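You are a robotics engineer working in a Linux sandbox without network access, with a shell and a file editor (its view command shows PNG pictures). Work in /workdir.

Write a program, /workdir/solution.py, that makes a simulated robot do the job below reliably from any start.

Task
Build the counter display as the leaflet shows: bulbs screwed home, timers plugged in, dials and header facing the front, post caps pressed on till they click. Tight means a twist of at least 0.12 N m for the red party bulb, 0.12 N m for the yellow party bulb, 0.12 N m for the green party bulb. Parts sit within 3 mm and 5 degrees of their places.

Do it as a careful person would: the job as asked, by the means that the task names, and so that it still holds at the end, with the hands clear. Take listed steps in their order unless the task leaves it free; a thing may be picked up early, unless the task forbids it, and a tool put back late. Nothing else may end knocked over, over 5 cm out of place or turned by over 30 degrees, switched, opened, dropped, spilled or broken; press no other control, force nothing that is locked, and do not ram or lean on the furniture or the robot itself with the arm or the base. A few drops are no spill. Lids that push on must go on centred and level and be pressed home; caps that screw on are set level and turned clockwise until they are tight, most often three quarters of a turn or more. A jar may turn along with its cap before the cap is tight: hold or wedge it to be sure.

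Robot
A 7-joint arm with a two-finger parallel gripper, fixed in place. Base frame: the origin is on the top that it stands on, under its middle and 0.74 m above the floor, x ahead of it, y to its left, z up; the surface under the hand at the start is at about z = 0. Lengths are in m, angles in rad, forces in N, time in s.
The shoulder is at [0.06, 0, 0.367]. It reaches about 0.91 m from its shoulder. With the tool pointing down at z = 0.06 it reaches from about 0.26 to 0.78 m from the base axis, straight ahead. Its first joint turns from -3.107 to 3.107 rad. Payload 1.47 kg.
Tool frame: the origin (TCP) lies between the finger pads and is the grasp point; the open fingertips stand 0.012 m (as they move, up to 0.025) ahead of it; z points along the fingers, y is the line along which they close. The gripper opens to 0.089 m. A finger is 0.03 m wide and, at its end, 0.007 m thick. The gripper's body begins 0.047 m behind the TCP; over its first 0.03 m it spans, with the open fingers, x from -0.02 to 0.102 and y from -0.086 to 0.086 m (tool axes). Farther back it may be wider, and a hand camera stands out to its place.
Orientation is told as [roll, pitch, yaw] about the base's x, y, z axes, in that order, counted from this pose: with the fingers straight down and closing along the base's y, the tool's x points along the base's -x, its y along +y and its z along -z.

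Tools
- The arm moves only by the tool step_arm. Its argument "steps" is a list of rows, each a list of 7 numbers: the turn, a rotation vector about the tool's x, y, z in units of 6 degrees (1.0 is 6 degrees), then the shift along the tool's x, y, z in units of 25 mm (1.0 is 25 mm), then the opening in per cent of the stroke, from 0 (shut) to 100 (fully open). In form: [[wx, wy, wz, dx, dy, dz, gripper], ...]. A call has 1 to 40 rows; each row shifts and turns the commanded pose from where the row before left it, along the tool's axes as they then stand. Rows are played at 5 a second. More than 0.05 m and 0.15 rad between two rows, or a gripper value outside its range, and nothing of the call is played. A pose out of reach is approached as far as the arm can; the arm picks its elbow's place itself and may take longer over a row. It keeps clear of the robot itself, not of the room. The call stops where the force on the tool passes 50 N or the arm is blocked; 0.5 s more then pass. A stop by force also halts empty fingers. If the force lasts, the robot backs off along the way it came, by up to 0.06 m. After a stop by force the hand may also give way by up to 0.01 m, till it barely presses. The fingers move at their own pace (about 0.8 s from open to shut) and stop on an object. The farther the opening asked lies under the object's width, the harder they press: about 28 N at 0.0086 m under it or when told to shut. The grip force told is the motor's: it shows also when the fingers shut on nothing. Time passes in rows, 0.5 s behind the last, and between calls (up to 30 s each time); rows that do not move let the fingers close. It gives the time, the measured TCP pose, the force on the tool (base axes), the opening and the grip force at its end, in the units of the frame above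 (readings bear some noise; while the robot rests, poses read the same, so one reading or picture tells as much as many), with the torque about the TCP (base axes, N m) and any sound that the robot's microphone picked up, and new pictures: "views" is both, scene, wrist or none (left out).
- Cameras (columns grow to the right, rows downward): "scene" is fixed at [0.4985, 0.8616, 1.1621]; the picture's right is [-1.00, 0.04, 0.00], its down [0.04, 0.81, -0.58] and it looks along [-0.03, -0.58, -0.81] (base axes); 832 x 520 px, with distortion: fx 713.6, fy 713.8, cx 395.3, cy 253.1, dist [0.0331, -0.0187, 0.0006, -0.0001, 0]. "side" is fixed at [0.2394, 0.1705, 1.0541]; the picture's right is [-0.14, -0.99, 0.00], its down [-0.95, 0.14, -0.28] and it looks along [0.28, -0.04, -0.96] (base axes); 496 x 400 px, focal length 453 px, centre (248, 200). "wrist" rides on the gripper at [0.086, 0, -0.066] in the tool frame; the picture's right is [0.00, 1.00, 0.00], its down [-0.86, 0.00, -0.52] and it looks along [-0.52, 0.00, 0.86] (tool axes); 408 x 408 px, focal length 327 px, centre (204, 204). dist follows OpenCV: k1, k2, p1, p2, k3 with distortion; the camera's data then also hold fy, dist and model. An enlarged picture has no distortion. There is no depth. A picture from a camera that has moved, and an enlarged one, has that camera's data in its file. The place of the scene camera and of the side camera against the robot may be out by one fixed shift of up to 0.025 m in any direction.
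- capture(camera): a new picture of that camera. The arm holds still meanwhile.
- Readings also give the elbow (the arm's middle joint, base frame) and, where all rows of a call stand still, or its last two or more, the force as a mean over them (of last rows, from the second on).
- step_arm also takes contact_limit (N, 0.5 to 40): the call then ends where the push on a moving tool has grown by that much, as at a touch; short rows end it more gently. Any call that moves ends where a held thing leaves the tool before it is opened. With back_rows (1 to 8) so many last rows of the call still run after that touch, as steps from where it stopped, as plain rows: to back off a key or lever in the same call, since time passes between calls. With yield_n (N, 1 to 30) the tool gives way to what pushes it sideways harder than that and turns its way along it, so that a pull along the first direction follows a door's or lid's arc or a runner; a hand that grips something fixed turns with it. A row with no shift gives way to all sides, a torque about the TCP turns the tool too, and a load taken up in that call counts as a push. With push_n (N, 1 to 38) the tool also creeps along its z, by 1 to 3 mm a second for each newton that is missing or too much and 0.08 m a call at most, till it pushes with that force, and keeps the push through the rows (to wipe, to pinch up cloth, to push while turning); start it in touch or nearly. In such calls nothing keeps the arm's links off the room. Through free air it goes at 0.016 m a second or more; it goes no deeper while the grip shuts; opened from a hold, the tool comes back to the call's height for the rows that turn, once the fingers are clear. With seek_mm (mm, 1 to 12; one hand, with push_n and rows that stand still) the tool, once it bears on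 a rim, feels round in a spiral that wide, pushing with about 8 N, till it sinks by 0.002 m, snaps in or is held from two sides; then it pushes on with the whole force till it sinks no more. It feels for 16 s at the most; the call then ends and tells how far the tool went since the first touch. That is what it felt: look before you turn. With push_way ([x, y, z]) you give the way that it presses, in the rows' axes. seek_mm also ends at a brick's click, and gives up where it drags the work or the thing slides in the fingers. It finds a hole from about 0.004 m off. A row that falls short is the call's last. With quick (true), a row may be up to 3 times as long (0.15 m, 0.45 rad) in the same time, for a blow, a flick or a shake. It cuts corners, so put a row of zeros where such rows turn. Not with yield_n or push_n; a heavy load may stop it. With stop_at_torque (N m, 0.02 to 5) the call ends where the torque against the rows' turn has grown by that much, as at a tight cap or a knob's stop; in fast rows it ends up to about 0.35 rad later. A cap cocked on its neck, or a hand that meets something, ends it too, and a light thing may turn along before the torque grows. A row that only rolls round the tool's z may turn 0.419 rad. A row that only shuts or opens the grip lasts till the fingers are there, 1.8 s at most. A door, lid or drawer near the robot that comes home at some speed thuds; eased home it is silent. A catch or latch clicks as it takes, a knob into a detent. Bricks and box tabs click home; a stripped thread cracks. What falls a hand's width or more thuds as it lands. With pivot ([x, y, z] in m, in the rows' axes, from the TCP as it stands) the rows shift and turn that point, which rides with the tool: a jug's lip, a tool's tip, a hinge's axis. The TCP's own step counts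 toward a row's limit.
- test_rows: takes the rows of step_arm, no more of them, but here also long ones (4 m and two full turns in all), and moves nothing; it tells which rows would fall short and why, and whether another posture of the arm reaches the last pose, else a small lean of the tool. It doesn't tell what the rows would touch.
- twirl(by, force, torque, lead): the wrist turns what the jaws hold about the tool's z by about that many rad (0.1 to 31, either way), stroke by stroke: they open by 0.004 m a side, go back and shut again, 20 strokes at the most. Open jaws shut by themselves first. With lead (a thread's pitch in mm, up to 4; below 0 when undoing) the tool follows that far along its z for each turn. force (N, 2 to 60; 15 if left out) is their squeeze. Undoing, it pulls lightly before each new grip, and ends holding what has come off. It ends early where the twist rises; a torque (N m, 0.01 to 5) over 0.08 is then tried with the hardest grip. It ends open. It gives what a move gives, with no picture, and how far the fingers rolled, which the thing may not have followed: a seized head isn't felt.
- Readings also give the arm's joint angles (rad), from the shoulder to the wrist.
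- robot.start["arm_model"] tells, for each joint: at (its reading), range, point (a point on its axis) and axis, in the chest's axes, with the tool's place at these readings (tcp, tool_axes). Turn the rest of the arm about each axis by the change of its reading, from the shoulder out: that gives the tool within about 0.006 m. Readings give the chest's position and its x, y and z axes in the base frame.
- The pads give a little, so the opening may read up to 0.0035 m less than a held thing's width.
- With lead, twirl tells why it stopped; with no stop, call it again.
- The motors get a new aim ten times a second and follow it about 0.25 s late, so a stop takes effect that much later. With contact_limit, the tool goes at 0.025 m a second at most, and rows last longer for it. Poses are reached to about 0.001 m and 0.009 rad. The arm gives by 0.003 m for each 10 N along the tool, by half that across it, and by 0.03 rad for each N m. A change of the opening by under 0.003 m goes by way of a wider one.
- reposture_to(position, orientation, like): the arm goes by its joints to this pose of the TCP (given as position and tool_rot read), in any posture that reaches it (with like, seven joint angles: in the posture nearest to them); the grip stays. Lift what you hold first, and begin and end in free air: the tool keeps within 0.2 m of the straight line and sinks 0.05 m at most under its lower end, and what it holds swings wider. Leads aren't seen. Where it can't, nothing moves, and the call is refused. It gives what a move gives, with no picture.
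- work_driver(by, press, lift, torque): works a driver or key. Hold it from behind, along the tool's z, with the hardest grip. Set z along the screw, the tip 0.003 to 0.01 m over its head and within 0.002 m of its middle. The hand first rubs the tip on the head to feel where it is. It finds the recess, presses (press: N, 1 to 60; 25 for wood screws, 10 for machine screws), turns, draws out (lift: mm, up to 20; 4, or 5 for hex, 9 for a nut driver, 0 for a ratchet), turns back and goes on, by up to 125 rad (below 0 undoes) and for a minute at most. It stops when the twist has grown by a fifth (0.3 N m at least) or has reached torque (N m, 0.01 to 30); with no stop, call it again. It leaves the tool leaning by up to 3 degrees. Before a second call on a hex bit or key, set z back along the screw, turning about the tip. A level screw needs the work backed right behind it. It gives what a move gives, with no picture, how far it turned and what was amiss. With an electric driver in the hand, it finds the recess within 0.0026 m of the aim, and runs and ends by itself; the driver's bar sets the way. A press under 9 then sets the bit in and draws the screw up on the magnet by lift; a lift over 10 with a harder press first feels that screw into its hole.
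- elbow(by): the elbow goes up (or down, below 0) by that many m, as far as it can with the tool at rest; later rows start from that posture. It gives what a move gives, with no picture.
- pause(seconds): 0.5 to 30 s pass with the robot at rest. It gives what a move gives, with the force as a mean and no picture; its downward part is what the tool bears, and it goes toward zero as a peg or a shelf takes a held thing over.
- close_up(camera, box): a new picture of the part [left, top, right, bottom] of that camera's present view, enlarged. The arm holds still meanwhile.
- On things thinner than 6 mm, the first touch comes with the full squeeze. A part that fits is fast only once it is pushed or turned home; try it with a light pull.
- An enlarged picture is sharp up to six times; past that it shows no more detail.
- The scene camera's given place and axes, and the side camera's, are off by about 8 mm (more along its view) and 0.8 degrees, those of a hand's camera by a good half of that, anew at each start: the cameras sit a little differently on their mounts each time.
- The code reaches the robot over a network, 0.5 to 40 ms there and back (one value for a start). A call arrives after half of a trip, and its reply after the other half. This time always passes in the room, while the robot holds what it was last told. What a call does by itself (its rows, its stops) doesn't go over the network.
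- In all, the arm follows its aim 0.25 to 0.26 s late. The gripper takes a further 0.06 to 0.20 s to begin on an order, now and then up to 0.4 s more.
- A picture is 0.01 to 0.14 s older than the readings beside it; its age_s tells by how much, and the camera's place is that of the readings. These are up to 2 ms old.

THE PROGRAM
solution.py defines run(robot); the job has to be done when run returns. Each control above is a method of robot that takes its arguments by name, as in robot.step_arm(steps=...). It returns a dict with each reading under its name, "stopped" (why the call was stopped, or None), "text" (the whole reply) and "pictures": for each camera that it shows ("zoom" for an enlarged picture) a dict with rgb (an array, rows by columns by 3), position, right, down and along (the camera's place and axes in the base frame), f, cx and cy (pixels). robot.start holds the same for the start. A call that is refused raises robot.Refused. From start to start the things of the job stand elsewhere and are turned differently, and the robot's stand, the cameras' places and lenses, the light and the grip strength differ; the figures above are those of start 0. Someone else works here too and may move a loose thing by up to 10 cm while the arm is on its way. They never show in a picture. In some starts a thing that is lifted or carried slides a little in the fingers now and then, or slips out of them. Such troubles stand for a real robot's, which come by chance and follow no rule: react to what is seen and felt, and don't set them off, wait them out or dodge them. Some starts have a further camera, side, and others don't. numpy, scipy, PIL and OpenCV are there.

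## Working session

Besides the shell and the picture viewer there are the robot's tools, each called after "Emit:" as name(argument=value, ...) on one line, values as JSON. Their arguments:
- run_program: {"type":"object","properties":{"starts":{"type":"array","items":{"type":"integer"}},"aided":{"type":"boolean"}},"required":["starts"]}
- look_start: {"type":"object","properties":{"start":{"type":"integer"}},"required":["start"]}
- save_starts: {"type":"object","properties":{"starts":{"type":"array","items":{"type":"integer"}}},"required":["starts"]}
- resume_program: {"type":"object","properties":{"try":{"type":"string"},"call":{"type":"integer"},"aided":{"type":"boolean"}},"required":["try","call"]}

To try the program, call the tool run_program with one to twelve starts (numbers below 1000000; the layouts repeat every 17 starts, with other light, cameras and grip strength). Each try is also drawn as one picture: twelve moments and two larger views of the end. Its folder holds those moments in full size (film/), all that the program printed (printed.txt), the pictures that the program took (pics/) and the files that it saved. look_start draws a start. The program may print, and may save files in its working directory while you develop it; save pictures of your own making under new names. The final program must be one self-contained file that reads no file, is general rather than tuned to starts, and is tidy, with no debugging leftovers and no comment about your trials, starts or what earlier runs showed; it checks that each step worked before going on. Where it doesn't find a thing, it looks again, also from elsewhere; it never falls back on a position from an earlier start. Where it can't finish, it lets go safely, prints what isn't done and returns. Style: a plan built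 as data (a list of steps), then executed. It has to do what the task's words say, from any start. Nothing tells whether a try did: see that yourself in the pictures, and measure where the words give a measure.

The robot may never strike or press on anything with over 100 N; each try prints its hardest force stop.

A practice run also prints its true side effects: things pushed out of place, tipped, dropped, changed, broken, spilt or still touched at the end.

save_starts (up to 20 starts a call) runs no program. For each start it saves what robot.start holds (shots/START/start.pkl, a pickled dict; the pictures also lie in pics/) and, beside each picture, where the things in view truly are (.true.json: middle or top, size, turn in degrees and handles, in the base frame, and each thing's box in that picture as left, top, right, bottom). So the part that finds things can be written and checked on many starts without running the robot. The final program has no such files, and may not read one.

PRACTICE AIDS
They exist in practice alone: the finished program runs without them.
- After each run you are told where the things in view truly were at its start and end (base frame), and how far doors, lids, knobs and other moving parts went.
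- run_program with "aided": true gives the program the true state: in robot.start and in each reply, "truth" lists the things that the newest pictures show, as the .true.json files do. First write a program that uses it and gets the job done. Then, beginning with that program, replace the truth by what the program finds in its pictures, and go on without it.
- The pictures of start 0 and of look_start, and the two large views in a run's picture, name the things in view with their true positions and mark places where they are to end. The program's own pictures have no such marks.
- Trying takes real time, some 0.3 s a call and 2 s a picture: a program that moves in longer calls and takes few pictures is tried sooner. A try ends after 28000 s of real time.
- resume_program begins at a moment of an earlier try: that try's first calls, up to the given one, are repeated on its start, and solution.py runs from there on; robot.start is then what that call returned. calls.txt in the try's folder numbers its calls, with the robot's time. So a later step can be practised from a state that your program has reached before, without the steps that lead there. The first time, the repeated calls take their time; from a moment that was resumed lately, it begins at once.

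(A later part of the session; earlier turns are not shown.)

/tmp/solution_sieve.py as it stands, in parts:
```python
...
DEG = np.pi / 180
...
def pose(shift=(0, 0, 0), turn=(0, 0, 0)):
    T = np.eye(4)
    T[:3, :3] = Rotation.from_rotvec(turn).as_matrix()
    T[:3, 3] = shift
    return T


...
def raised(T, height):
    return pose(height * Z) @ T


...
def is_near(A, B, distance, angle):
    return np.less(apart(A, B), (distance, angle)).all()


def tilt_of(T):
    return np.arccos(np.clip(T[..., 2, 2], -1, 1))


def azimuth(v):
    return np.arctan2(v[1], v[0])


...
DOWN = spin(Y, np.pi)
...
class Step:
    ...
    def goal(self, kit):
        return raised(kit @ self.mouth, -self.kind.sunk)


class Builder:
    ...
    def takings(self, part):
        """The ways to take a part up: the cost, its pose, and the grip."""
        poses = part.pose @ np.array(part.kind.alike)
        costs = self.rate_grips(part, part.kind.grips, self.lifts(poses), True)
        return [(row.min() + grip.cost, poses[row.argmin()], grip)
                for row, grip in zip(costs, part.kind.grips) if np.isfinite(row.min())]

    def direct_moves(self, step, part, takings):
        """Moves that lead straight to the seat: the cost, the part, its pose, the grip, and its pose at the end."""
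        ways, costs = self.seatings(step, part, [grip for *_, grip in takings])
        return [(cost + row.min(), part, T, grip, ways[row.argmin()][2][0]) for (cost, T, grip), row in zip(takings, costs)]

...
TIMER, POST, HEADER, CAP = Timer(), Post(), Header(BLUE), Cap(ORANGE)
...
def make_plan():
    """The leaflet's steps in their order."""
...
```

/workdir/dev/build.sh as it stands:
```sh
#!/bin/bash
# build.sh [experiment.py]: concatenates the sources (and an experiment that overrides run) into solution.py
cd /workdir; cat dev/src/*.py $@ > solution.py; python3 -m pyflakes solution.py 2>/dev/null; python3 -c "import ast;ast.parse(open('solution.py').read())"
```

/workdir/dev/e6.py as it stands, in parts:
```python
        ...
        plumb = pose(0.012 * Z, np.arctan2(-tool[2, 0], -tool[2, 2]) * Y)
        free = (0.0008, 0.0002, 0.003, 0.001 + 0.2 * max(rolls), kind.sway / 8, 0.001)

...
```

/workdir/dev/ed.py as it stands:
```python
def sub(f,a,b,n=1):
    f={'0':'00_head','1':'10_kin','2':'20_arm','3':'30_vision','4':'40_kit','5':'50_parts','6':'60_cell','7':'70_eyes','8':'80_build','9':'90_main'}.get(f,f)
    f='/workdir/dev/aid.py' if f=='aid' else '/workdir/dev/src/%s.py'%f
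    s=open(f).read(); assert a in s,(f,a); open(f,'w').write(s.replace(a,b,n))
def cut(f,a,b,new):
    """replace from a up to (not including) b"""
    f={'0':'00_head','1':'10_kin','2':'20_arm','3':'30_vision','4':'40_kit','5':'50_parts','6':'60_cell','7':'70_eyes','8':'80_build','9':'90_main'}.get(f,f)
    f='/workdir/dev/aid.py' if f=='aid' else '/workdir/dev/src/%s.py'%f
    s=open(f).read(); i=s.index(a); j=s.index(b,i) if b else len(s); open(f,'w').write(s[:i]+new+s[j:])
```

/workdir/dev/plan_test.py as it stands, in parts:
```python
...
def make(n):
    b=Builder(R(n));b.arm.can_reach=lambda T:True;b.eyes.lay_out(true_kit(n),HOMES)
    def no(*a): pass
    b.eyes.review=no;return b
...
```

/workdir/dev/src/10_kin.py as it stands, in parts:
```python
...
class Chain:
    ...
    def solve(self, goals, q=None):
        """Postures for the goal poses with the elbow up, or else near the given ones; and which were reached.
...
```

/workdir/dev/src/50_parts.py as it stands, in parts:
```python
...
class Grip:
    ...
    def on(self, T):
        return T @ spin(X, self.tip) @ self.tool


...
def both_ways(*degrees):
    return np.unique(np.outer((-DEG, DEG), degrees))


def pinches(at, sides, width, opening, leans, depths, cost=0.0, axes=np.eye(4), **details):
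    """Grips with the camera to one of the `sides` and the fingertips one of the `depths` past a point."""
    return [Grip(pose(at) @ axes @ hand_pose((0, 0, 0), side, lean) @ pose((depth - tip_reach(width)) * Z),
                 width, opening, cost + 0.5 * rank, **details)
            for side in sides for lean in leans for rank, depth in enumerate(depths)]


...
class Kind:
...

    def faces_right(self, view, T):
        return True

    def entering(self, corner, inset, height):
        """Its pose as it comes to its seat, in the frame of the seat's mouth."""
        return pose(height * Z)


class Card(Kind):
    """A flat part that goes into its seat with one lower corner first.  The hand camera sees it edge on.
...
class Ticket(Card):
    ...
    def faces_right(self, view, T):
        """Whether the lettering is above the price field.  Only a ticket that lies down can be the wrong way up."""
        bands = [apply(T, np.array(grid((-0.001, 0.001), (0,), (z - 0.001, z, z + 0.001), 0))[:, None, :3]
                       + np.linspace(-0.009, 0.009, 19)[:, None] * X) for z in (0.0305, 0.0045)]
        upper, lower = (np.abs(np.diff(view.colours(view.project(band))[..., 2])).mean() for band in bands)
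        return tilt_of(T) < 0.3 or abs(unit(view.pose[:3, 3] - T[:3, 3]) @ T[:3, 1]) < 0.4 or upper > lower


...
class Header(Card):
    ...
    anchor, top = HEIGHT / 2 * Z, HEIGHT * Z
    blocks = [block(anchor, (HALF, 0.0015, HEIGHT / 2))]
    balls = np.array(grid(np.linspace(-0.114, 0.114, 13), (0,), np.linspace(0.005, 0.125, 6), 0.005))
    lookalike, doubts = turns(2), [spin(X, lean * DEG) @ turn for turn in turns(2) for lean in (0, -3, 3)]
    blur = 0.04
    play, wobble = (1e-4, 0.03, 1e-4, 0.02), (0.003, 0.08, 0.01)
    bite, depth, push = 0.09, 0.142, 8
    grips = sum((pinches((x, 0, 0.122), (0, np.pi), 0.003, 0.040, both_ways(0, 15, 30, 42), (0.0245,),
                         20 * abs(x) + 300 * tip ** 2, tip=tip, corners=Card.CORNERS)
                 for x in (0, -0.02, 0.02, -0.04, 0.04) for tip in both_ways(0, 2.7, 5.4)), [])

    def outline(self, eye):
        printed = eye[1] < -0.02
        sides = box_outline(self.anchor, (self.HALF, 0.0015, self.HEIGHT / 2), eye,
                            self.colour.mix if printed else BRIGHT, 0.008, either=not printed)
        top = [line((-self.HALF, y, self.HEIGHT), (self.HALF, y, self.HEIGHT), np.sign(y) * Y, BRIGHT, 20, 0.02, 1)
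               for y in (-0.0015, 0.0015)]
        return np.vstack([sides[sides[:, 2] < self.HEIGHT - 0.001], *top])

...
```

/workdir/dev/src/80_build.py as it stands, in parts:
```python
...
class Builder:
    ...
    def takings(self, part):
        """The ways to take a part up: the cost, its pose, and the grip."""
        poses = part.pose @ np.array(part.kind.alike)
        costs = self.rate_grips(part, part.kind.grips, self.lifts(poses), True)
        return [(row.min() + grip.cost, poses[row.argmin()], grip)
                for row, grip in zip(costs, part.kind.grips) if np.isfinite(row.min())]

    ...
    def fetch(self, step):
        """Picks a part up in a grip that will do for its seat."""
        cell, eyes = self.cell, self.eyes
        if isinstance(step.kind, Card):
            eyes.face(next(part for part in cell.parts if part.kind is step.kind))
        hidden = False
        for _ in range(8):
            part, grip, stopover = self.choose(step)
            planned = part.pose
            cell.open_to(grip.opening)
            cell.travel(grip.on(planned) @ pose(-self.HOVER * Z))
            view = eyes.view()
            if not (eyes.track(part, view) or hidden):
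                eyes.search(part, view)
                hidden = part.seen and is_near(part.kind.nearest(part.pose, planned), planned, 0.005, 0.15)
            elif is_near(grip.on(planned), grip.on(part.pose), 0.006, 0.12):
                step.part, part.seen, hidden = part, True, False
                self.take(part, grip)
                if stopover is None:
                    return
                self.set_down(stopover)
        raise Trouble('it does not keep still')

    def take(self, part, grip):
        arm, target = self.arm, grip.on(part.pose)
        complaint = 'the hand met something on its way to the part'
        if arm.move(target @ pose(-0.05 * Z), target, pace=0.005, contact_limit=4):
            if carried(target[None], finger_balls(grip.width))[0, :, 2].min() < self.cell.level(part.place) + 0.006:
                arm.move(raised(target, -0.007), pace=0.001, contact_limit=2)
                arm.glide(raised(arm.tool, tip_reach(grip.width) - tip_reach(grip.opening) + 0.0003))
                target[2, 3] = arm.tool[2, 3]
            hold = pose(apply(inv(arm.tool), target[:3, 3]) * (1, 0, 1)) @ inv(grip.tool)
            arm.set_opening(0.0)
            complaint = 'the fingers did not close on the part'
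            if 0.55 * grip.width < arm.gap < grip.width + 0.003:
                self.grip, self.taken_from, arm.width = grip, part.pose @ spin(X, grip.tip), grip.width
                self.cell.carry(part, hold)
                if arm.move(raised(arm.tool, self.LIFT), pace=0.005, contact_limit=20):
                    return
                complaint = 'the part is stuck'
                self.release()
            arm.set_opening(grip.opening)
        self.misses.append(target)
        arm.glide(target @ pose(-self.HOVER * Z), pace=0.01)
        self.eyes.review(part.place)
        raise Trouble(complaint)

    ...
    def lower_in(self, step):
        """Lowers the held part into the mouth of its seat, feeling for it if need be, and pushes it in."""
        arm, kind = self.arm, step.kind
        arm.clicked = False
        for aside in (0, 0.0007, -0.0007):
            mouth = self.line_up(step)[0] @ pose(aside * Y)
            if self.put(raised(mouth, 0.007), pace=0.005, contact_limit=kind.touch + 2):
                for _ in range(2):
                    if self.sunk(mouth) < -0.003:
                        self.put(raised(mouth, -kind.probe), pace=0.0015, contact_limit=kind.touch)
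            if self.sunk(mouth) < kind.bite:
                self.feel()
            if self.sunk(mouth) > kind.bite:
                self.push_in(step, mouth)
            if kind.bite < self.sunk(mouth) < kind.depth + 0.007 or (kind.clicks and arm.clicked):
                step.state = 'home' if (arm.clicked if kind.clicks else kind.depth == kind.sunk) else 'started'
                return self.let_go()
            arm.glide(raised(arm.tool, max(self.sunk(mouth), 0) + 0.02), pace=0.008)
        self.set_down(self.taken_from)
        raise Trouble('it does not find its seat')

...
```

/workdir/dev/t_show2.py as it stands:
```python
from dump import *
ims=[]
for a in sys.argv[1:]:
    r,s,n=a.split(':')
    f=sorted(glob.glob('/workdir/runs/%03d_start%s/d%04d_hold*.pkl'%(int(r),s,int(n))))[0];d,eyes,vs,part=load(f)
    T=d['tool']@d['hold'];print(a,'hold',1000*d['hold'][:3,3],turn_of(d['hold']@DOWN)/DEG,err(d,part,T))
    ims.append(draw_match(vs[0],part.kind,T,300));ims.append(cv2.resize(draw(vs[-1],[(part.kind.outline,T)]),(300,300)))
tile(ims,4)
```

```bash
cd /workdir/dev && export OMP_NUM_THREADS=1 OPENBLAS_NUM_THREADS=1; cat > e9.py <<'E'
from ed import *
sub('7','free = (0.0008, 0.0002','free = (0.002 * kind.sway, 0.0002')
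E
PYTHONPATH=. python e9.py; cd .. && bash dev/build.sh && cd dev;  N=16 python t_cap.py cap; cd ..; for s in 52 55 61 62 63; do echo "#### $s"; LIM=2500 python dev/brief.py 31:$s | grep -v '^==' | cut -c1-150; done
```

```text
cap 53 prior mean [-0.15 -0.08 -0.66 -2.83] xy50/90/max [0.92 2.18 9.55] z [0.64 2.01 7.76] tilt [ 0.78 12.34 16.82]
cap 53 post mean [-0.23  0.02  0.11 -2.55] xy50/90/max [1.33 2.48 9.55] z [0.76 1.84 7.76] tilt [ 0.63 11.93 16.62]
   31:66:494 [ -9.5   0.2  -7.8 -12.9] -> [ -9.5   0.2  -7.8 -12.9] tilt 13 lean 13 z 37 sup 0.47 n 19
   23:23:458 [ -6.9  -6.1  -3.1 -12.8] -> [ -6.6  -6.   -1.5 -12.3] tilt 13 lean 13 z 34 sup 0.53 n 46
   31:65:568 [ -0.6   2.2   1.  -16.7] -> [ -1.8   2.2   1.8 -16.6] tilt 17 lean 15 z 29 sup 0.55 n 42
   31:65:582 [ -0.4   1.6   1.  -15.7] -> [ -1.8   1.5   1.8 -15.5] tilt 16 lean 15 z 29 sup 0.53 n 40
   31:65:604 [ -0.2   0.5   1.3 -16.8] -> [ -1.3   0.4   2.  -16.6] tilt 17 lean 15 z 29 sup 0.55 n 42
   31:65:575 [ -0.3   2.    1.3 -15.8] -> [ -0.4   1.9   1.6 -15.7] tilt 16 lean 15 z 29 sup 0.58 n 44
   31:64:747 [  1.1   1.8  -4.7 -10.6] -> [  1.2   1.8  -2.8 -10.5] tilt 11 lean 50 z 33 sup 0.77 n 64
   26:34:449 [-1.2  0.8 -2.  -5.8] -> [-1.   0.8 -1.8 -5.8] tilt 6 lean 6 z 34 sup 0.74 n 52
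   31:64:486 [2.3 0.8 0.5 0.2] -> [2.4 1.4 1.8 1.3] tilt 0 lean 0 z 34 sup 0.73 n 57
   23:23:520 [-0.7 -0.5  0.2 -6.6] -> [-0.2 -1.4  0.3 -6.1] tilt 7 lean 8 z 33 sup 0.64 n 44
   23:20:528 [ 0.8 -1.3 -2.  -4.8] -> [-0.  -1.3 -1.4 -4.5] tilt 5 lean 5 z 34 sup 0.72 n 68
   23:19:634 [-0.  -0.7  0.7 -5.5] -> [-0.9 -0.8  1.1 -5.1] tilt 6 lean 5 z 31 sup 0.75 n 51
   26:34:423 [-1.3 -1.2 -4.  -1.9] -> [-1.  -1.3 -2.  -1.9] tilt 2 lean 0 z 37 sup 0.57 n 24
   26:48:602 [ 2.2  0.6 -1.   0.1] -> [2.4 0.8 1.8 0.5] tilt 0 lean 15 z 37 sup 0.76 n 52
   26:34:444 [-1.5 -0.6 -5.6 -0.9] -> [-1.1 -0.8 -2.5 -0.5] tilt 1 lean 0 z 38 sup 0.84 n 49
   31:62:431 [ 2.1 -0.5 -0.4 -0.9] -> [ 2.6  0.2  0.8 -0.8] tilt 1 lean 0 z 33 sup 0.82 n 63
#### 52
##### /workdir/runs/031_start52
 hold 41 foot shift [ 1.7 3. -0.2] turn [-3. 0.6 0. ] err [ 0. -0.5 1.1] yaw - tilt 3.2/4 sup 0.78 n 114
 spot 271 yellow ticket False err [ 0.8 0.1 -0.1] yaw 0 tilt 1.8/0 sup 0.62 n 29
 ~slide 287 yellow ticket [0.3 0.4 4. ] tilt 13
 touch 291 foot [ -0.3 -66.6 47.2] goal [ -9.1 -66. 46.2] F [ 0. -0.9 -0.1]
 touch 292 foot [ -0.4 -66.6 47.2] goal [ -9.1 -66. 46.2] F [-0.5 -0.4 0.6]
 touch 294 foot [ 0.4 -65.7 39.4] goal [ 1.1 -66. 38. ] F [-0.5 -0.6 -0.2]
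 sunk 297 4.9 of 9.2
 hold 316 foot shift [-0.9 0. 0.5] turn [ 0.2 0.9 -0.2] err [ 0. 0.6 -1.6] yaw 0 tilt 1.0/1 sup 0.92 n 158
 hold 340 foot shift [-3.4 0.4 3.2] turn [-0.2 -1.7 -0. ] err [ 0.1 0.1 -2.6] yaw 0 tilt 1.7/0 sup 0.61 n 60
 sunk 345 38.2 of 35.0
#### 55
##### /workdir/runs/031_start55
 stroke 48 twist 0.01 F [-7.4 3.4 1.8] gap 44.5 q7 1.48 tcp [-72.9 3.9 104.9] [0.09]
 stroke 123 twist 0.05 F [ 6.5 -1. -0.3] gap 44.3 q7 1.26 tcp [ 0.8 5.8 105.2] [0.083]
 stroke 158 twist 0.00 F [-2.8 9. -0.1] gap 44.2 q7 1.73 tcp [ 71.5 5.3 105.5] [0.09]
 ~slide 244 red ticket [-1.6 -0.5 5.4] tilt 13
 touch 246 foot [-71.1 -66.5 46.1] goal [-81.1 -66. 46.2] F [0. 0.1 0.4]
 touch 247 foot [-71.1 -66.5 46.8] goal [-81.1 -66. 46.2] F [ 0.4 -1.8 0.8]
 touch 248 foot [-71.1 -66.1 46.1] goal [-81.1 -66. 46.2] F [-0.5 -0.8 0.3]
 touch 250 foot [-69.6 -66.5 40. ] goal [-69.6 -66. 38. ] F [0.4 0.9 1.6]
 sunk 253 4.2 of 9.2
 touch 275 foot [ 2. -65.2 52.2] goal [ 3.3 -66. 46.2] F [0.2 0. 0.8]
 touch 277 foot [ 3.6 -65.2 52.5] goal [ 3.3 -65. 46.2] F [ 0.3 -0.2 -0.1]
 touch 279 foot [ 3.7 -67.1 52.5] goal [ 3.3 -67. 46.2] F [ 0.6 -1. 2. ]
 touch 281 foot [ 3.3 -66.1 52.4] goal [ 3.3 -66. 46.2] F [-0.7 0.2 0.1]
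 touch 283 foot [ -4.2 -66.3 44.8] goal [ -9.1 -66. 45. ] F [-0.1 0.2 -0.1]
 touch 284 foot [ -4.1 -66. 44.4] goal [ -9.1 -66. 45. ] F [ 0.2 -0.8 -0.1]
 touch 285 foot [ -4.6 -66.7 44.7] goal [ -9.1 -66. 45. ] F [ 0.1 -1.8 0.4]
 hold 309 foot shift [ 1. -0.3 -0.7] turn [-0. 2.9 -0. ] err [-0.2 -1.7 -0.3] yaw 0 tilt 3.1/2 sup 1.00 n 126
 touch 312 foot [ 71.8 -66.2 41.6] goal [ 72. -66. 37.2] F [ 0.4 -0.6 -0.4]
 hold 334 foot shift [-0. -0.6 5.4] turn [ 0.1 0.4 -0. ] err [-0.4 -1. -5.9] yaw -1 tilt 0.5/0 sup 0.67 n 73
 sunk 339 40.4 of 35.0
 touch 384 foot [ -4.5 66.4 216.3] goal [-14.5 66. 215.4] F [ 0.5 -1.9 -0.8]
 confirm 393 True views 1 0.75 err [-0.9 0.1 1.7] yaw 1 tilt 1.3/0 true off [-0.5 -0.1 -0. ] sup 0.78 n 42
 ~moved 403 t=784 post cap [-323. -37. 18.] -> [-388. -17. 18.] yaw 75.0 81.0 tilt 0 tcp [-324. -38. 43.]
 spot 409 post cap False err [ 64.2 -20.8 0.1] yaw -6 tilt 0.0/0 sup 0.00 n 0
 spot 409 post cap False err [ 64.2 -20.8 0.1] yaw -6 tilt 0.0/0 sup 0.00 n 0
press on the left cap: the fingers did not close on the part
 hold 425 foot shift [-1.9 -0.3 1.3] turn [-0. -0.9 -0. ] err [-0.2 0.9 -2.1] yaw -1 tilt 1.1/0 sup 0.85 n 58
#### 61
##### /workdir/runs/031_start61
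 study 17 - 21 dial timer True at [352. 152. 35.] views 2 err [ 0.2 0.4 -3. ] yaw 0 tilt 0.0/0 sup 0.94 n 187 cpu 12
 spot 26 red bulb True err [ 1.4 -4.3 0.4] yaw - tilt 7.0/7 sup 0.95 n 54
 spot 30 red bulb True err [ 1.4 -2.4 0.3] yaw - tilt 0.8/7 sup 0.96 n 53
 hold 37 foot shift [-4. 7.1 -0.7] turn [-7.8 -4.3 -0.1] err [ 0.3 -0.5 0.2] yaw - tilt 8.8/8 sup 0.72 n 98
 stroke 53 twist 0.02 F [6.3 2.1 0.7] gap 43.9 q7 1.38 tcp [-72.7 5.3 103. ] [0.09]
 stroke 163 twist 0.00 F [-2.8 -6.4 -0.5] gap 43.5 q7 1.51 tcp [ 73.1 5.4 104.6] [0.09]
 ~slide 203 dial timer [-0.7 -0.3 4.6] tilt 0
 hold 205 foot shift [ 0.7 -0.3 4.4] turn [0. 0.9 0. ] err [ 0.1 0.3 -0.1] yaw 0 tilt 0.9/0 sup 0.97 n 116
 touch 256 foot [-73.1 -65.7 43.4] goal [-72. -66. 37.2] F [-0.6 0.3 0.9]
 ~stopped 257 stopped in row 2: it sank and bears again, or is held from two sides
 touch 280 foot [ 3. -65.5 46.9] goal [ 3.3 -66. 46.2] F [-0.3 0.1 0.1]
 touch 283 foot [ 0.4 -65.4 45.9] goal [ -9.1 -65. 46.2] F [-0.1 1.1 -0.6]
 touch 284 foot [ -1.8 -65.8 46.5] goal [ -9.1 -65. 46.2] F [ 0.7 -0.6 0.4]
 touch 285 foot [ -1.1 -65.1 42.4] goal [ -0.3 -65. 40.2] F [-1. 2.5 -0.2]
 touch 310 foot [ 72.1 -66.8 42. ] goal [ 72. -66. 37.2] F [ 1. -0.2 0.7]
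 ~stopped 311 stopped in row 2: it sank and bears again, or is held from two sides
 ~stopped 330 stopped in row 8: the held thing left the tool
 ~moved 330 t=639 grooved post [-326. 130. 98.] -> [-241. 61. 98.] yaw -135.0 -135.0 tilt 0 tcp [-130. 66. 309.]
 ~moved 330 t=639 grooved post [-326. 30. 187.] -> [-326. 130. 98.] yaw -135.0 -135.0 tilt 0 tcp [-130. 66. 309.]
stand up the left post: the part has left the fingers
 spot 333 grooved post False err [122.6 5.2 25.5] yaw 0 tilt 0.0/0 sup 0.22 n 17
 touch 402 foot [ -5.8 65.8 214.5] goal [-14.5 66. 215.4] F [-0.7 -1. -0.3]
 touch 403 foot [ -6.7 66. 215.1] goal [-14.5 66. 215.4] F [-1.6 -1.4 -0.3]
 confirm 412 True views 1 0.07 err [ 1.7 -0.1 0.2] yaw 0 tilt 0.1/0 true off [-1.8 0.1 -0. ] sup 1.00 n 54
#### 62
##### /workdir/runs/031_start62
 touch 45 foot [-72.4 5.2 58.3] goal [-72. 5. 56.5] F [-2.6 -1.8 -0.6]
 stroke 120 twist 0.01 F [-2.2 7.2 0.5] gap 43.9 q7 1.37 tcp [ 0.7 4.2 103.8] [0.086]
 stroke 161 twist 0.02 F [1.9 6.1 0.7] gap 43.9 q7 1.50 tcp [ 71.6 4.2 105.4] [0.09]
 confirm 211 True views 1 0.49 err [0.3 2.3 1.3] yaw 0 tilt 0.7/0 true off [-0.3 -2.9 -0. ] sup 0.85 n 85
 touch 255 foot [-72.7 -66.2 41.5] goal [-72. -66. 37.2] F [-0.5 -0.5 0.1]
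 ~stopped 256 stopped in row 2: it sank and bears again, or is held from two sides
 ~slide 279 yellow ticket [ 0.9 -0.4 4.9] tilt 13
 touch 283 foot [ 1.2 -65.6 45.9] goal [ -9.1 -66. 46.2] F [-0.7 1.9 -0.3]
 touch 284 foot [ 1.6 -65.5 45.8] goal [ -9.1 -66. 46.2] F [-0.9 0.7 0. ]
 touch 285 foot [ 1. -65.5 46.2] goal [ -9.1 -66. 46.2] F [-2.1 2.1 0.2]
 touch 287 foot [ 2. -65.8 40.5] goal [ 2.5 -66. 38. ] F [1.1 2.7 1. ]
 sunk 290 3.6 of 9.2
 touch 313 foot [ 72.9 -66.8 46. ] goal [ 62.9 -66. 46.2] F [ 0.3 -1.2 -0.2]
 touch 314 foot [ 69.8 -66.5 45.7] goal [ 62.9 -66. 46.2] F [-1.7 -1.4 -0.7]
 touch 316 foot [ 71.7 -65.9 41.4] goal [ 71.2 -66. 38. ] F [ 0.8 2.1 -0.7]
 hold 335 foot shift [2. 0.1 2.6] turn [-0.1 1.3 0. ] err [ 0. 1.1 -0.7] yaw -1 tilt 1.2/0 sup 0.74 n 74
 ~slide 382 header board [-2.4 0.2 10.6] tilt 6
 touch 387 foot [ -4.6 66.2 215.1] goal [-14.5 66. 215.4] F [ 0.5 -0.9 -0.1]
 sunk 393 131.0 of 142.0
 hold 431 foot shift [-0.2 -0.4 -0.8] turn [ 0.1 3.1 -0.1] err [-1.6 1.2 0.4] yaw 0 tilt 3.1/1 sup 0.44 n 31
 ~moved 436 t=833 post cap [122. 68. 212.] -> [121. 66. 212.] yaw 136.0 136.0 tilt 0 tcp [123. 69. 235.]
 confirm 456 True views 2 0.53 err [-0.8 0.6 -1.3] yaw 3 tilt 0.1/0 true off [ 0.5 -0.4 0.5] sup 0.73 n 45
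#### 63
##### /workdir/runs/031_start63
 study 17 - 21 dial timer True at [346. 180. 35.] views 2 err [-1. -0.3 -3. ] yaw 0 tilt 0.0/0 sup 0.94 n 190 cpu 11
 hold 38 foot shift [-0.3 0.2 0.1] turn [-0.3 -1.2 -0. ] err [-1.6 0.3 0.3] yaw - tilt 1.2/0 sup 0.66 n 101
 touch 257 foot [-72.4 -65.6 41.7] goal [-72. -66. 37.2] F [ 0.3 -0.4 0.9]
 ~stopped 258 stopped in row 2: it sank and bears again, or is held from two sides
 spot 376 header board True err [ 5.9 -0.8 0.4] yaw 0 tilt 3.2/3 sup 1.00 n 40
slide in the header: the part is stuck
slide in the header: the part is stuck
 spot 400 header board True err [-3.1 -0.2 0.1] yaw 0 tilt 4.5/3 sup 0.88 n 56
 spot 408 header board True err [ 5.8 -0.2 0.4] yaw 0 tilt 3.1/3 sup 1.00 n 40
slide in the header: the part is stuck
slide in the header: the part is stuck
slide in the header: the fingers did not close on the part
 spot 440 header board True err [-2.3 -0.5 -0.1] yaw 0 tilt 3.2/3 sup 1.00 n 88
 ~moved 448 t=869 post cap [-307. -48. 18.] -> [-304. -52. 18.] yaw -90.0 -89.0 tilt 0 tcp [-383. 41. 133.]
 ~moved 448 t=869 post cap [-237. -48. 18.] -> [-234. -52. 18.] yaw -90.0 -89.0 tilt 0 tcp [-383. 41. 133.]
slide in the header: the part is stuck
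 touch 481 foot [ 4.7 66. 215.1] goal [ 14.5 66. 215.4] F [ 0. 1.4 -1.2]
 hold 506 foot shift [ 1.1 -0. -1.1] turn [-0. 3.7 0. ] err [-1.9 -0.1 0.5] yaw 0 tilt 4.0/1 sup 0.96 n 26
 ~moved 514 t=1006 post cap [-118. 60. 212.] -> [-115. 60. 212.] yaw -89.0 -89.0 tilt 0 tcp [-121. 60. 236.]
```

```bash
cd /workdir; sed -n '/== slide in the header/,/== press on the left/p' runs/031_start63/printed.txt | cut -c1-200; sed -n '376,392p' runs/031_start63/calls.txt | cut -c1-260; grep -h 'stuck' runs/0[23]*/printed.txt | sort | uniq -c; grep -l 'header: the part is stuck' runs/*/printed.txt
```

```text
== slide in the header call 360 t=704
 spot 362 header board True err [-2.  -0.7 -0.2] yaw 0 tilt 0.5/0 sup 1.00 n 90
 choose 364 lean 30 seat 30 roll 3 w 3 
 spot 368 header board True err [-1.7 -0.6  0. ] yaw 0 tilt 0.6/0 sup 0.85 n 61
 spot 376 header board True err [ 5.9 -0.8  0.4] yaw 0 tilt 3.2/3 sup 1.00 n 40
slide in the header: the part is stuck
 spot 378 header board True err [-1.5 -0.5 -0.2] yaw 0 tilt 3.1/3 sup 1.00 n 90
 choose 380 lean 16 seat 15 roll 3 w 3 
 spot 384 header board True err [-0.8 -0.5 -0. ] yaw 0 tilt 2.6/3 sup 0.97 n 59
 spot 392 header board True err [-0.9 -0.   0.1] yaw 0 tilt 2.6/3 sup 0.85 n 76
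slide in the header: the part is stuck
 spot 394 header board True err [-2.  -0.2 -0.1] yaw 0 tilt 3.3/3 sup 1.00 n 90
 choose 396 lean 16 seat 15 roll 3 w 3 
 spot 400 header board True err [-3.1 -0.2  0.1] yaw 0 tilt 4.5/3 sup 0.88 n 56
 spot 408 header board True err [ 5.8 -0.2  0.4] yaw 0 tilt 3.1/3 sup 1.00 n 40
slide in the header: the part is stuck
 spot 410 header board True err [-1.3  0.4  0.2] yaw 0 tilt 3.2/3 sup 1.00 n 89
 choose 412 lean 42 seat 42 roll 3 w 3 
 spot 416 header board True err [-0.1  0.2 -0. ] yaw 0 tilt 2.6/3 sup 0.97 n 62
 spot 424 header board True err [-1.  -0.7  0.1] yaw 0 tilt 2.6/3 sup 0.89 n 78
slide in the header: the part is stuck
 spot 426 header board True err [-2.  -0.1 -0.1] yaw 0 tilt 3.2/3 sup 1.00 n 88
 choose 428 lean 6 seat 0 roll 3 w 3 
 spot 431 header board True err [ 1.6  0.  -0. ] yaw 0 tilt 0.1/3 sup 0.70 n 64
 spot 438 header board True err [-1.4 -0.1  0.2] yaw 0 tilt 2.7/3 sup 0.99 n 87
slide in the header: the fingers did not close on the part
 spot 440 header board True err [-2.3 -0.5 -0.1] yaw 0 tilt 3.2/3 sup 1.00 n 88
 choose 442 lean 6 seat 0 roll 3 w 3 
 spot 445 header board True err [-1.3 -0.5 -0. ] yaw 0 tilt 2.7/3 sup 0.91 n 51
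  ~moved 448 step_arm t=869 post cap [-307.  -48.   18.] -> [-304.  -52.   18.] yaw -90.0 -89.0 tilt 0 tcp [-383.   41.  133.]
  ~moved 448 step_arm t=869 post cap [-237.  -48.   18.] -> [-234.  -52.   18.] yaw -90.0 -89.0 tilt 0 tcp [-383.   41.  133.]
 spot 453 header board True err [-0.8 -0.6  0.2] yaw 0 tilt 2.6/3 sup 0.91 n 82
slide in the header: the part is stuck
 spot 455 header board True err [-1.8 -0.1 -0.1] yaw 0 tilt 3.3/3 sup 0.98 n 88
 choose 457 lean 30 seat 30 roll 0 w 3 
 spot 461 header board True err [-0.7 -0.1  0. ] yaw 0 tilt 2.5/3 sup 0.82 n 55
  plinth [0. 0.] sup 0.16 n 7
  plinth [0.5 0.5] sup 0.96 n 44
  touch 481 foot [  4.7  66.  215.1] goal [ 14.5  66.  215.4] F [ 0.   1.4 -1.2]
 sunk 485 142.9 of 142.0
 confirm 490 True views 1 0.44 err [0.5 0.2 1.3] yaw 1 tilt 0.4/0 true off [-0.6  0.2 -0. ] sup 0.98 n 54
== press on the left cap call 490 t=966
376 735.0 s capture
377 741.3 s reposture_to
378 741.3 s capture
379 742.9 s test_rows
380 742.9 s test_rows
381 744.2 s step_arm
382 747.8 s reposture_to
383 748.7 s step_arm
384 748.7 s capture
385 751.9 s step_arm
386 753.2 s step_arm
387 754.8 s step_arm
388 756.5 s step_arm
389 758.2 s step_arm
390 759.6 s step_arm
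391 762.6 s reposture_to
392 762.6 s capture
      7 slide in the header: the part is stuck
runs/020_start13/printed.txt
runs/031_start63/printed.txt
```

```bash
cd /workdir; for f in runs/0[23]*/printed.txt; do sed -n '/== slide in the header/,/== press on the left/p' $f | grep -E 'choose|header:' | tr '\n' ' ' | sed 's/choose [0-9]* //g; s/slide in the header://g; s/seat [0-9]* //g; s/ w 3//g' | cut -c1-200 | sed "s|^|$(echo $f | cut -d/ -f2) |"; echo; done | grep .; cat dev/plan_test2.py | head -40
```

```text
020_start13  lean 18 roll -9   lean 18 roll -9   the part is stuck  lean 17 roll 6   the part is stuck  lean 31 roll 3   lean 17 roll -3   lean 16 roll 0   it does not find its groove  lean 16 roll 0   there is n
020_start14  lean 0 roll 0  
020_start3  lean 18 roll -9  
023_start17  lean 30 roll 3   there is no free way  there is no free way  there is no free way 
023_start19  lean 0 roll 0  
023_start20  lean 30 roll 3  
023_start23  lean 15 roll 3   it does not find its groove  lean 15 roll 3  
023_start24  lean 1 roll 0  
026_start34  lean 30 roll 3  
026_start36  lean 0 roll 0  
026_start37  lean 30 roll 3  
026_start40  lean 15 roll 3  
026_start41  lean 0 roll 0  
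026_start48  lean 0 roll 0  
031_start52  lean 30 roll 3  
031_start55  lean 0 roll 0  
031_start61  lean 15 roll 3  
031_start62  lean 15 roll 3  
031_start63  lean 30 roll 3   the part is stuck  lean 16 roll 3   the part is stuck  lean 16 roll 3   the part is stuck  lean 42 roll 3   the part is stuck  lean 6 roll 3   the fingers did not close on the part  
031_start64  lean 30 roll 3  
031_start65  lean 0 roll 0  
031_start66  lean 30 roll 3  
from plan_test import *
rng=np.random.default_rng(int(sys.argv[1]))
for n in map(int,sys.argv[2:]):
    b=make(n);plan=make_plan();print('layout',n)
    for step in plan:
        parts=[p for p in b.cell.parts if p.kind is step.kind and not p.fitted]
        if step.kind in TICKETS.values():
            r=b.choose(step);ways,c=b.seatings(step,r[0],[r[1]]);print('  ',step.title[12:],desc(b,r),'way',c.argmin(),'cost %.1f'%c.min())
        elif step.title in('screw in the green bulb','plug in the right timer','press on the right cap'):
            p=parts[0];home=p.place*(1,1,0)
            for stage,rest in step.kind.rests[1:]:
                for _ in range(200):
                    p.pose=pose(home+(*rng.uniform(-.1,.1,2),BOARD_TOP),rng.uniform(0,7)*Z)@rest
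                    if b.cell.level(p.place)==BOARD_TOP and room(p.pose[None],p.kind.balls,[k for k in b.cell.blocks(p) if k[0][2,3]>.005])[0]>.003: break
                print('  ',step.title[-9:],(turn_of(rest)/DEG).round(),(1000*apply(inv(b.cell.kit),p.place)[:2]).round(),*through(b,step)[0],sep=' ; ')
        p=parts[0];p.pose=step.goal(b.cell.kit);p.fitted=True
```

```bash
cd /workdir/dev; sed -n 1,22p plan_test.py | cut -c1-260; cat > t_tmp.py <<'E'
from plan_test import *
for n in (0,6,3):
    b=make(n);plan=make_plan();step=plan[10]
    for s in plan[:10]:
        p=[p for p in b.cell.parts if p.kind is s.kind and not p.fitted][0];p.pose=s.goal(b.cell.kit);p.fitted=True
    part=b.cell.parts[10];print('layout',n,part.place)
    for tip in (0,1,2,2.7,-1,-2,-2.7):
        grips=sum((pinches((x,0,z),(0,np.pi),.003,.04,both_ways(0,15,30,42),(.0245,),20*abs(x),tip=tip*DEG,corners=Card.CORNERS) for x in (0,-.02,.02,-.04,.04) for z in (.122,)),[])
        HEADER.grips=grips;tk=b.takings(part)
        if not tk: print('  ',tip,'none');continue
        m=sorted(b.direct_moves(step,part,tk),key=lambda m:m[0])[0];g=m[3];q,ok=b.cell.chain.solve(np.array([g.on(m[2]),raised(g.on(m[2]),.04)]))
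        print('  tip',tip,'n',len(tk),'best cost %.2f'%m[0],'take %.2f'%min(t[0] for t in tk),'lean',round(tilt_of(g.tool@DOWN)/DEG),'q4',q[:,3])
E
python t_tmp.py; sed -n '/^class Chain/,$p' src/10_kin.py | sed -n '/def awkwardness/,/^$/p'
```

```text
from util import *
class R:
    def __init__(s,n): s.start=pickle.load(open(f'/workdir/shots/{n}/start.pkl','rb'))
def make(n):
    b=Builder(R(n));b.arm.can_reach=lambda T:True;b.eyes.lay_out(true_kit(n),HOMES)
    def no(*a): pass
    b.eyes.review=no;return b
def desc(b,r):
    p,g,s=r;return 'lean %d seat %d w%d d%.0f%s'%(round(tilt_of(g.on(p.pose)@DOWN)/DEG),round(tilt_of(g.tool@DOWN)/DEG),1000*g.width,g.cost*10,'' if s is None else ' STOP %s tilt %d'%((1000*apply(inv(b.cell.kit),s[:3,3])[:2]).round(),tilt_of(s)/DEG))
def through(b,step,part=None):
    out=[]
    for k in range(4):
        t=time.time()
        try: r=b.choose(step)
        except Trouble as e: out.append('FAIL');break
        out.append(desc(b,r)+' (%.0fs)'%(time.time()-t))
        if r[2] is None: break
        r[0].pose=r[2]
    else: out.append('LOOP')
    return out,r[0] if 'FAIL' not in out else None
if __name__=='__main__':
  for n in map(int,sys.argv[1:]):
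layout 0 [0.79 0.3  0.07]
   0 none
   1 none
  tip 2 n 2 best cost 4.94 take 3.71 lean 42 q4 [0.55 0.62]
  tip 2.7 n 6 best cost 4.12 take 3.28 lean 30 q4 [0.56 0.59]
   -1 none
   -2 none
   -2.7 none
layout 6 [0.75 0.26 0.07]
  tip 0 n 28 best cost 1.82 take 0.88 lean 15 q4 [0.86 0.84]
  tip 1 n 32 best cost 1.42 take 0.84 lean 15 q4 [0.85 0.83]
  tip 2 n 34 best cost 1.11 take 0.67 lean 15 q4 [0.92 0.91]
  tip 2.7 n 36 best cost 0.99 take 0.54 lean 15 q4 [0.97 0.96]
  tip -1 n 26 best cost 2.09 take 1.05 lean 30 q4 [0.91 0.91]
  tip -2 n 24 best cost 2.38 take 1.34 lean 30 q4 [0.83 0.84]
  tip -2.7 n 22 best cost 2.66 take 1.52 lean 30 q4 [0.78 0.79]
layout 3 [0.35 0.72 0.07]
  tip 0 n 2 best cost 4.64 take 3.61 lean 42 q4 [0.55 0.62]
  tip 1 n 10 best cost 3.64 take 2.93 lean 30 q4 [0.62 0.63]
  tip 2 n 14 best cost 3.08 take 2.40 lean 30 q4 [0.74 0.75]
  tip 2.7 n 20 best cost 2.76 take 2.05 lean 30 q4 [0.8  0.81]
   -1 none
   -2 none
   -2.7 none
    def awkwardness(self, q):
        """Grows near the joints' ends, with the elbow or forearm turned out and with the arm or the wrist straight."""
        wrist = self.forward(q)[1][:, 5]
        span = norm(self.points[3] - self.shoulder) + norm(self.points[5] - self.points[3])
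        stretch = np.maximum(norm(wrist - self.shoulder, axis=1) - span + 0.03, 0) / 0.03
        folded = np.maximum(q[:, 3] - self.high[3] + 0.2, 0) / 0.2
        rolled = np.maximum(np.abs(q[:, 6]) - 0.8 * self.high[6], 0) / (0.2 * self.high[6])
        straight = np.maximum(0.25 - np.abs(q[:, 5]), 0) / 0.25
        return 2 * stretch ** 2 + folded ** 2 + 2 * rolled ** 2 + straight ** 2 + 0.2 * q[:, 2] ** 2 + 0.1 * q[:, 4] ** 2
```

```bash
cd /workdir/dev; cat > e10.py <<'E'
from ed import *
sub('5','''    def faces_right(self, view, T):
        return True
''','''    def faces_right(self, view, T):
        return True

    def righted(self, T):
        """The pose to which the closing fingers bring it."""
        return T
''')
sub('5','both_ways(0, 2.7, 5.4)), [])\n','''both_ways(0, 1.3, 2.4)), [])

    def righted(self, T):
        """In its holder it may lean by 3 degrees either way, and it jams there if it is tipped any farther."""
        return pose(T[:3, 3], azimuth(T[:, 0]) * Z) if tilt_of(T) < 0.1 else T
''')
sub('5','20 * abs(x) + 300 * tip ** 2','20 * abs(x) + 600 * tip ** 2')
sub('8','poses = part.pose @ np.array(part.kind.alike)','poses = part.kind.righted(part.pose) @ np.array(part.kind.alike)')
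sub('8','is_near(grip.on(planned), grip.on(part.pose), 0.006, 0.12)','is_near(grip.on(planned), grip.on(part.kind.righted(part.pose)), 0.006, 0.12)')
sub('8','''        arm, target = self.arm, grip.on(part.pose)
''','''        part.pose = part.kind.righted(part.pose)
        arm, target = self.arm, grip.on(part.pose)
''')
sub('8','pace=0.005, contact_limit=20)','pace=0.005, contact_limit=14)')
sub('8','kind.depth + 0.007 or','kind.depth + 0.009 or')
E
PYTHONPATH=. python e10.py; cd .. && bash dev/build.sh && cd dev; sed -i 's/for tip in (0,1,2,2.7,-1,-2,-2.7)/for tip in (2.4,)/; s/for n in (0,6,3)/for n in (0,1,5,8,9,16,3,12,13,15)/' t_tmp.py; python t_tmp.py | paste - -; cd ..; LIM=2000 python dev/brief.py 31:65 | grep -v '^==' | cut -c1-150 | head -30
```

```text
layout 0 [0.79 0.3  0.07]	  tip 2.4 n 6 best cost 4.32 take 3.45 lean 30 q4 [0.49 0.53]
layout 1 [0.79 0.3  0.07]	  tip 2.4 n 6 best cost 4.22 take 3.45 lean 30 q4 [0.48 0.52]
layout 5 [0.79 0.3  0.07]	  tip 2.4 n 6 best cost 4.19 take 3.42 lean 30 q4 [0.5  0.53]
layout 8 [0.79 0.3  0.07]	  tip 2.4 n 6 best cost 4.16 take 3.44 lean 30 q4 [0.47 0.51]
layout 9 [0.79 0.3  0.07]	  tip 2.4 n 6 best cost 4.38 take 3.50 lean 30 q4 [0.47 0.52]
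layout 16 [0.79 0.3  0.07]	  tip 2.4 n 6 best cost 4.09 take 3.39 lean 30 q4 [0.48 0.52]
layout 3 [0.35 0.72 0.07]	  tip 2.4 n 17 best cost 2.89 take 2.20 lean 30 q4 [0.77 0.78]
layout 12 [0.35 0.72 0.07]	  tip 2.4 n 16 best cost 2.90 take 2.21 lean 30 q4 [0.77 0.78]
layout 13 [0.35 0.72 0.07]	  tip 2.4 n 16 best cost 2.97 take 2.26 lean 30 q4 [0.77 0.78]
layout 15 [0.35 0.72 0.07]	  tip 2.4 n 18 best cost 2.92 take 2.21 lean 30 q4 [0.77 0.78]
##### /workdir/runs/031_start65
 study 24 - 31 post cap True at [-311. -22. 35.] views 2 err [-0.2 -1.7 2.3] yaw 0 tilt 16.1/0 sup 0.84 n 77 cpu 7
 touch 102 foot [ 0.2 5.4 58.6] goal [-0. 5. 56.5] F [-0.8 0.8 1.1]
 stroke 112 twist 0.02 F [ 0.1 12.3 0.3] gap 44.1 q7 1.87 tcp [ -0.9 5.6 104.9] [0.09]
 stroke 167 twist 0.02 F [-0.9 -6.7 0. ] gap 43.8 q7 1.66 tcp [ 72. 5.4 104.3] [0.09]
 stroke 171 twist 0.06 F [ 3.3 6.1 -0.5] gap 44.6 q7 1.68 tcp [ 71.1 5.2 104.6] [0.088]
 spot 244 red ticket True err [ 0.5 -2.3 -0.2] yaw 0 tilt 2.9/0 sup 0.95 n 59
 hold 250 foot shift [ 0.9 0.2 -1. ] turn [-0.1 3.1 0.1] err [ 0.7 -1.8 0.2] yaw 0 tilt 3.1/3 sup 0.99 n 120
 touch 253 foot [-72.8 -64.8 52.1] goal [-72. -66. 37.2] F [-1. 0.1 1.7]
 touch 254 foot [-73.1 -65. 52.3] goal [-72. -66. 37.2] F [ 0.8 -0.7 1. ]
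 ~stopped 255 stopped in row 2: it sank and bears again, or is held from two sides
 touch 261 foot [-245.7 114.3 9.2] goal [-244.9 113.2 -1.2] F [-0.8 -0.3 0.3]
slot in the red ticket: it lies badly in the hand
 hold 275 foot shift [ 1.1 0.3 -0.5] turn [-0.1 2.2 0.2] err [ 0.5 -1.7 0.1] yaw 1 tilt 2.6/2 sup 0.99 n 124
 touch 278 foot [-72.4 -64.7 50.3] goal [-72. -66. 37.2] F [-1.1 0.3 1.4]
 touch 279 foot [-73.7 -64.1 50.2] goal [-72. -66. 37.2] F [-0.2 1.4 1.5]
 ~stopped 280 stopped in row 2: it sank and bears again, or is held from two sides
 touch 286 foot [-244.3 114.2 9.2] goal [-244.3 113.1 -1.2] F [ 0.8 -0.3 1.1]
slot in the red ticket: it lies badly in the hand
 hold 300 foot shift [ 0.6 0.2 -0.9] turn [-0.1 1.7 0.1] err [ 0.7 -1.8 0.2] yaw 0 tilt 1.7/2 sup 0.99 n 116
 touch 303 foot [-72.5 -65.7 50.2] goal [-72. -66. 37.2] F [0. 0.2 1.2]
 touch 304 foot [-72.2 -65.8 49.7] goal [-72. -66. 37.2] F [-0.8 0.1 0. ]
 ~stopped 305 stopped in row 2: it sank and bears again, or is held from two sides
 touch 311 foot [-243.7 114.3 9.6] goal [-243.8 113.1 -1.2] F [ 0.9 -0.3 -0.1]
slot in the red ticket: it lies badly in the hand
 hold 325 foot shift [ 0.6 0.2 -0.9] turn [ 0. 3. -0.] err [ 0.5 -1.8 0.2] yaw 0 tilt 2.9/2 sup 0.99 n 128
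 touch 328 foot [-72.9 -66.4 52. ] goal [-72. -66. 37.2] F [-0.2 0.4 1.5]
 touch 329 foot [-72.8 -66.3 51.8] goal [-72. -66. 37.2] F [-2.1 0.7 2.4]
 ~stopped 330 stopped in row 2: it sank and bears again, or is held from two sides
 touch 336 foot [-243. 114.2 9.2] goal [-243.2 113.2 -1.2] F [ 0.7 -0.2 1.1]
```

```bash
cd /workdir; sed -n '/== slot in the red/,/== slot in the yellow/p' runs/031_start65/printed.txt | cut -c1-170 | awk 'NR<22 || NR>50'; grep -E 'touch.*foot \[ *-7[0-9]' runs/0[23]*/printed.txt | awk -F'foot' '{print $1 $2}' | grep -E ' (4[89]|5[0-9])\.[0-9 ]*\] goal.*37.2' | cut -c1-120 | head -20; cd dev; python t_show2.py 31:65:250 31:65:275 >/dev/null
```

```text
== slot in the red ticket call 236 t=478
 spot 239 red price ticket True err [ 0.6 -1.6 -0.2] yaw 0 tilt 1.4/0 sup 0.99 n 79
 choose 241 lean 31 seat 30 roll 0 w 50 
 spot 244 red price ticket True err [ 0.5 -2.3 -0.2] yaw 0 tilt 2.9/0 sup 0.95 n 59
 hold 250 foot shift [ 0.9  0.2 -1. ] turn [-0.1  3.1  0.1] err [ 0.7 -1.8  0.2] yaw 0 tilt 3.1/3 sup 0.99 n 120
  touch 253 foot [-72.8 -64.8  52.1] goal [-72.  -66.   37.2] F [-1.   0.1  1.7]
  touch 254 foot [-73.1 -65.   52.3] goal [-72.  -66.   37.2] F [ 0.8 -0.7  1. ]
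  ~stopped 255 step_arm stopped in row 2: it sank and bears again, or is held from two sides; the commanded pose is now the measured one
  touch 261 foot [-245.7  114.3    9.2] goal [-244.9  113.2   -1.2] F [-0.8 -0.3  0.3]
slot in the red ticket: it lies badly in the hand
 spot 265 red price ticket True err [ 0.5 -1.5 -0.1] yaw 0 tilt 1.7/0 sup 0.97 n 78
 choose 267 lean 32 seat 30 roll 0 w 50 
 spot 269 red price ticket True err [ 1.1 -1.8 -0.2] yaw 0 tilt 1.4/0 sup 0.98 n 61
 hold 275 foot shift [ 1.1  0.3 -0.5] turn [-0.1  2.2  0.2] err [ 0.5 -1.7  0.1] yaw 1 tilt 2.6/2 sup 0.99 n 124
  touch 278 foot [-72.4 -64.7  50.3] goal [-72.  -66.   37.2] F [-1.1  0.3  1.4]
  touch 279 foot [-73.7 -64.1  50.2] goal [-72.  -66.   37.2] F [-0.2  1.4  1.5]
  ~stopped 280 step_arm stopped in row 2: it sank and bears again, or is held from two sides; the commanded pose is now the measured one
  touch 286 foot [-244.3  114.2    9.2] goal [-244.3  113.1   -1.2] F [ 0.8 -0.3  1.1]
slot in the red ticket: it lies badly in the hand
 spot 290 red price ticket True err [ 0.2 -1.2 -0.1] yaw 0 tilt 0.9/0 sup 0.99 n 79
 choose 292 lean 31 seat 30 roll 0 w 50 
  ~stopped 376 step_arm stopped in row 2: it sank and bears again, or is held from two sides; the commanded pose is now the measured one
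  touch 382 foot [-242.7  113.9    9.2] goal [-242.3  113.    -1.1] F [ 2.9 -0.1 -0.3]
slot in the red ticket: it lies badly in the hand
 spot 386 red price ticket True err [ 0.9 -1.1 -0.2] yaw 0 tilt 1.7/0 sup 0.97 n 78
 choose 388 lean 32 seat 30 roll 0 w 50 
 spot 390 red price ticket True err [ 1.7 -1.4 -0.2] yaw 0 tilt 1.4/0 sup 0.98 n 61
 hold 396 foot shift [ 0.6  0.2 -0.7] turn [ 0.   2.7 -0. ] err [ 0.5 -2.4 -0.5] yaw 0 tilt 3.0/2 sup 0.99 n 127
  touch 398 foot [-71.2 -65.2  53.4] goal [-72.  -66.   51.2] F [-0.5  1.   0.8]
  ~stopped 399 step_arm stopped in row 2: it sank and bears again, or is held from two sides; the commanded pose is now the measured one
  touch 405 foot [-241.8  114.3    9. ] goal [-241.7  113.5   -1.2] F [1.1 0.1 1.3]
slot in the red ticket: it lies badly in the hand
 spot 409 red price ticket True err [ 0.  -1.1 -0.1] yaw 0 tilt 1.0/0 sup 0.97 n 78
 choose 411 lean 31 seat 30 roll 0 w 50 
 spot 413 red price ticket True err [ 0.2 -1.7 -0.1] yaw 0 tilt 1.0/0 sup 0.98 n 60
 hold 419 foot shift [ 0.5  0.3 -0.6] turn [ 0.   1.8 -0. ] err [ 0.1 -2.1  0.2] yaw 0 tilt 1.9/1 sup 0.98 n 127
  touch 422 foot [-72.2 -65.2  50.8] goal [-72.  -66.   37.2] F [-0.8 -0.3  0.6]
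  touch 423 foot [-72.2 -64.8  50.8] goal [-72.  -66.   37.2] F [-0.4  1.   1.1]
  ~stopped 424 step_arm stopped in row 2: it sank and bears again, or is held from two sides; the commanded pose is now the measured one
 sunk 427 5.8 of 9.2
 confirm 433 True views 1 0.50 err [-0.4  0.7  1.3] yaw 1 tilt 2.1/0 true off [ 0.1 -0.1  0. ] sup 1.00 n 40
== slot in the yellow ticket call 433 t=855
runs/023_start31/printed.txt:  touch 258  [-72.8 -66.2  51. ] goal [-72.  -66.   37.2] F [ 0.3  0.  -0.1]
runs/023_start31/printed.txt:  touch 285  [-73.9 -65.9  51.7] goal [-72.  -66.   37.2] F [ 0.2 -0.5  0.3]
runs/031_start65/printed.txt:  touch 253  [-72.8 -64.8  52.1] goal [-72.  -66.   37.2] F [-1.   0.1  1.7]
runs/031_start65/printed.txt:  touch 254  [-73.1 -65.   52.3] goal [-72.  -66.   37.2] F [ 0.8 -0.7  1. ]
runs/031_start65/printed.txt:  touch 278  [-72.4 -64.7  50.3] goal [-72.  -66.   37.2] F [-1.1  0.3  1.4]
runs/031_start65/printed.txt:  touch 279  [-73.7 -64.1  50.2] goal [-72.  -66.   37.2] F [-0.2  1.4  1.5]
runs/031_start65/printed.txt:  touch 303  [-72.5 -65.7  50.2] goal [-72.  -66.   37.2] F [0.  0.2 1.2]
runs/031_start65/printed.txt:  touch 304  [-72.2 -65.8  49.7] goal [-72.  -66.   37.2] F [-0.8  0.1  0. ]
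runs/031_start65/printed.txt:  touch 328  [-72.9 -66.4  52. ] goal [-72.  -66.   37.2] F [-0.2  0.4  1.5]
runs/031_start65/printed.txt:  touch 329  [-72.8 -66.3  51.8] goal [-72.  -66.   37.2] F [-2.1  0.7  2.4]
runs/031_start65/printed.txt:  touch 422  [-72.2 -65.2  50.8] goal [-72.  -66.   37.2] F [-0.8 -0.3  0.6]
runs/031_start65/printed.txt:  touch 423  [-72.2 -64.8  50.8] goal [-72.  -66.   37.2] F [-0.4  1.   1.1]
```

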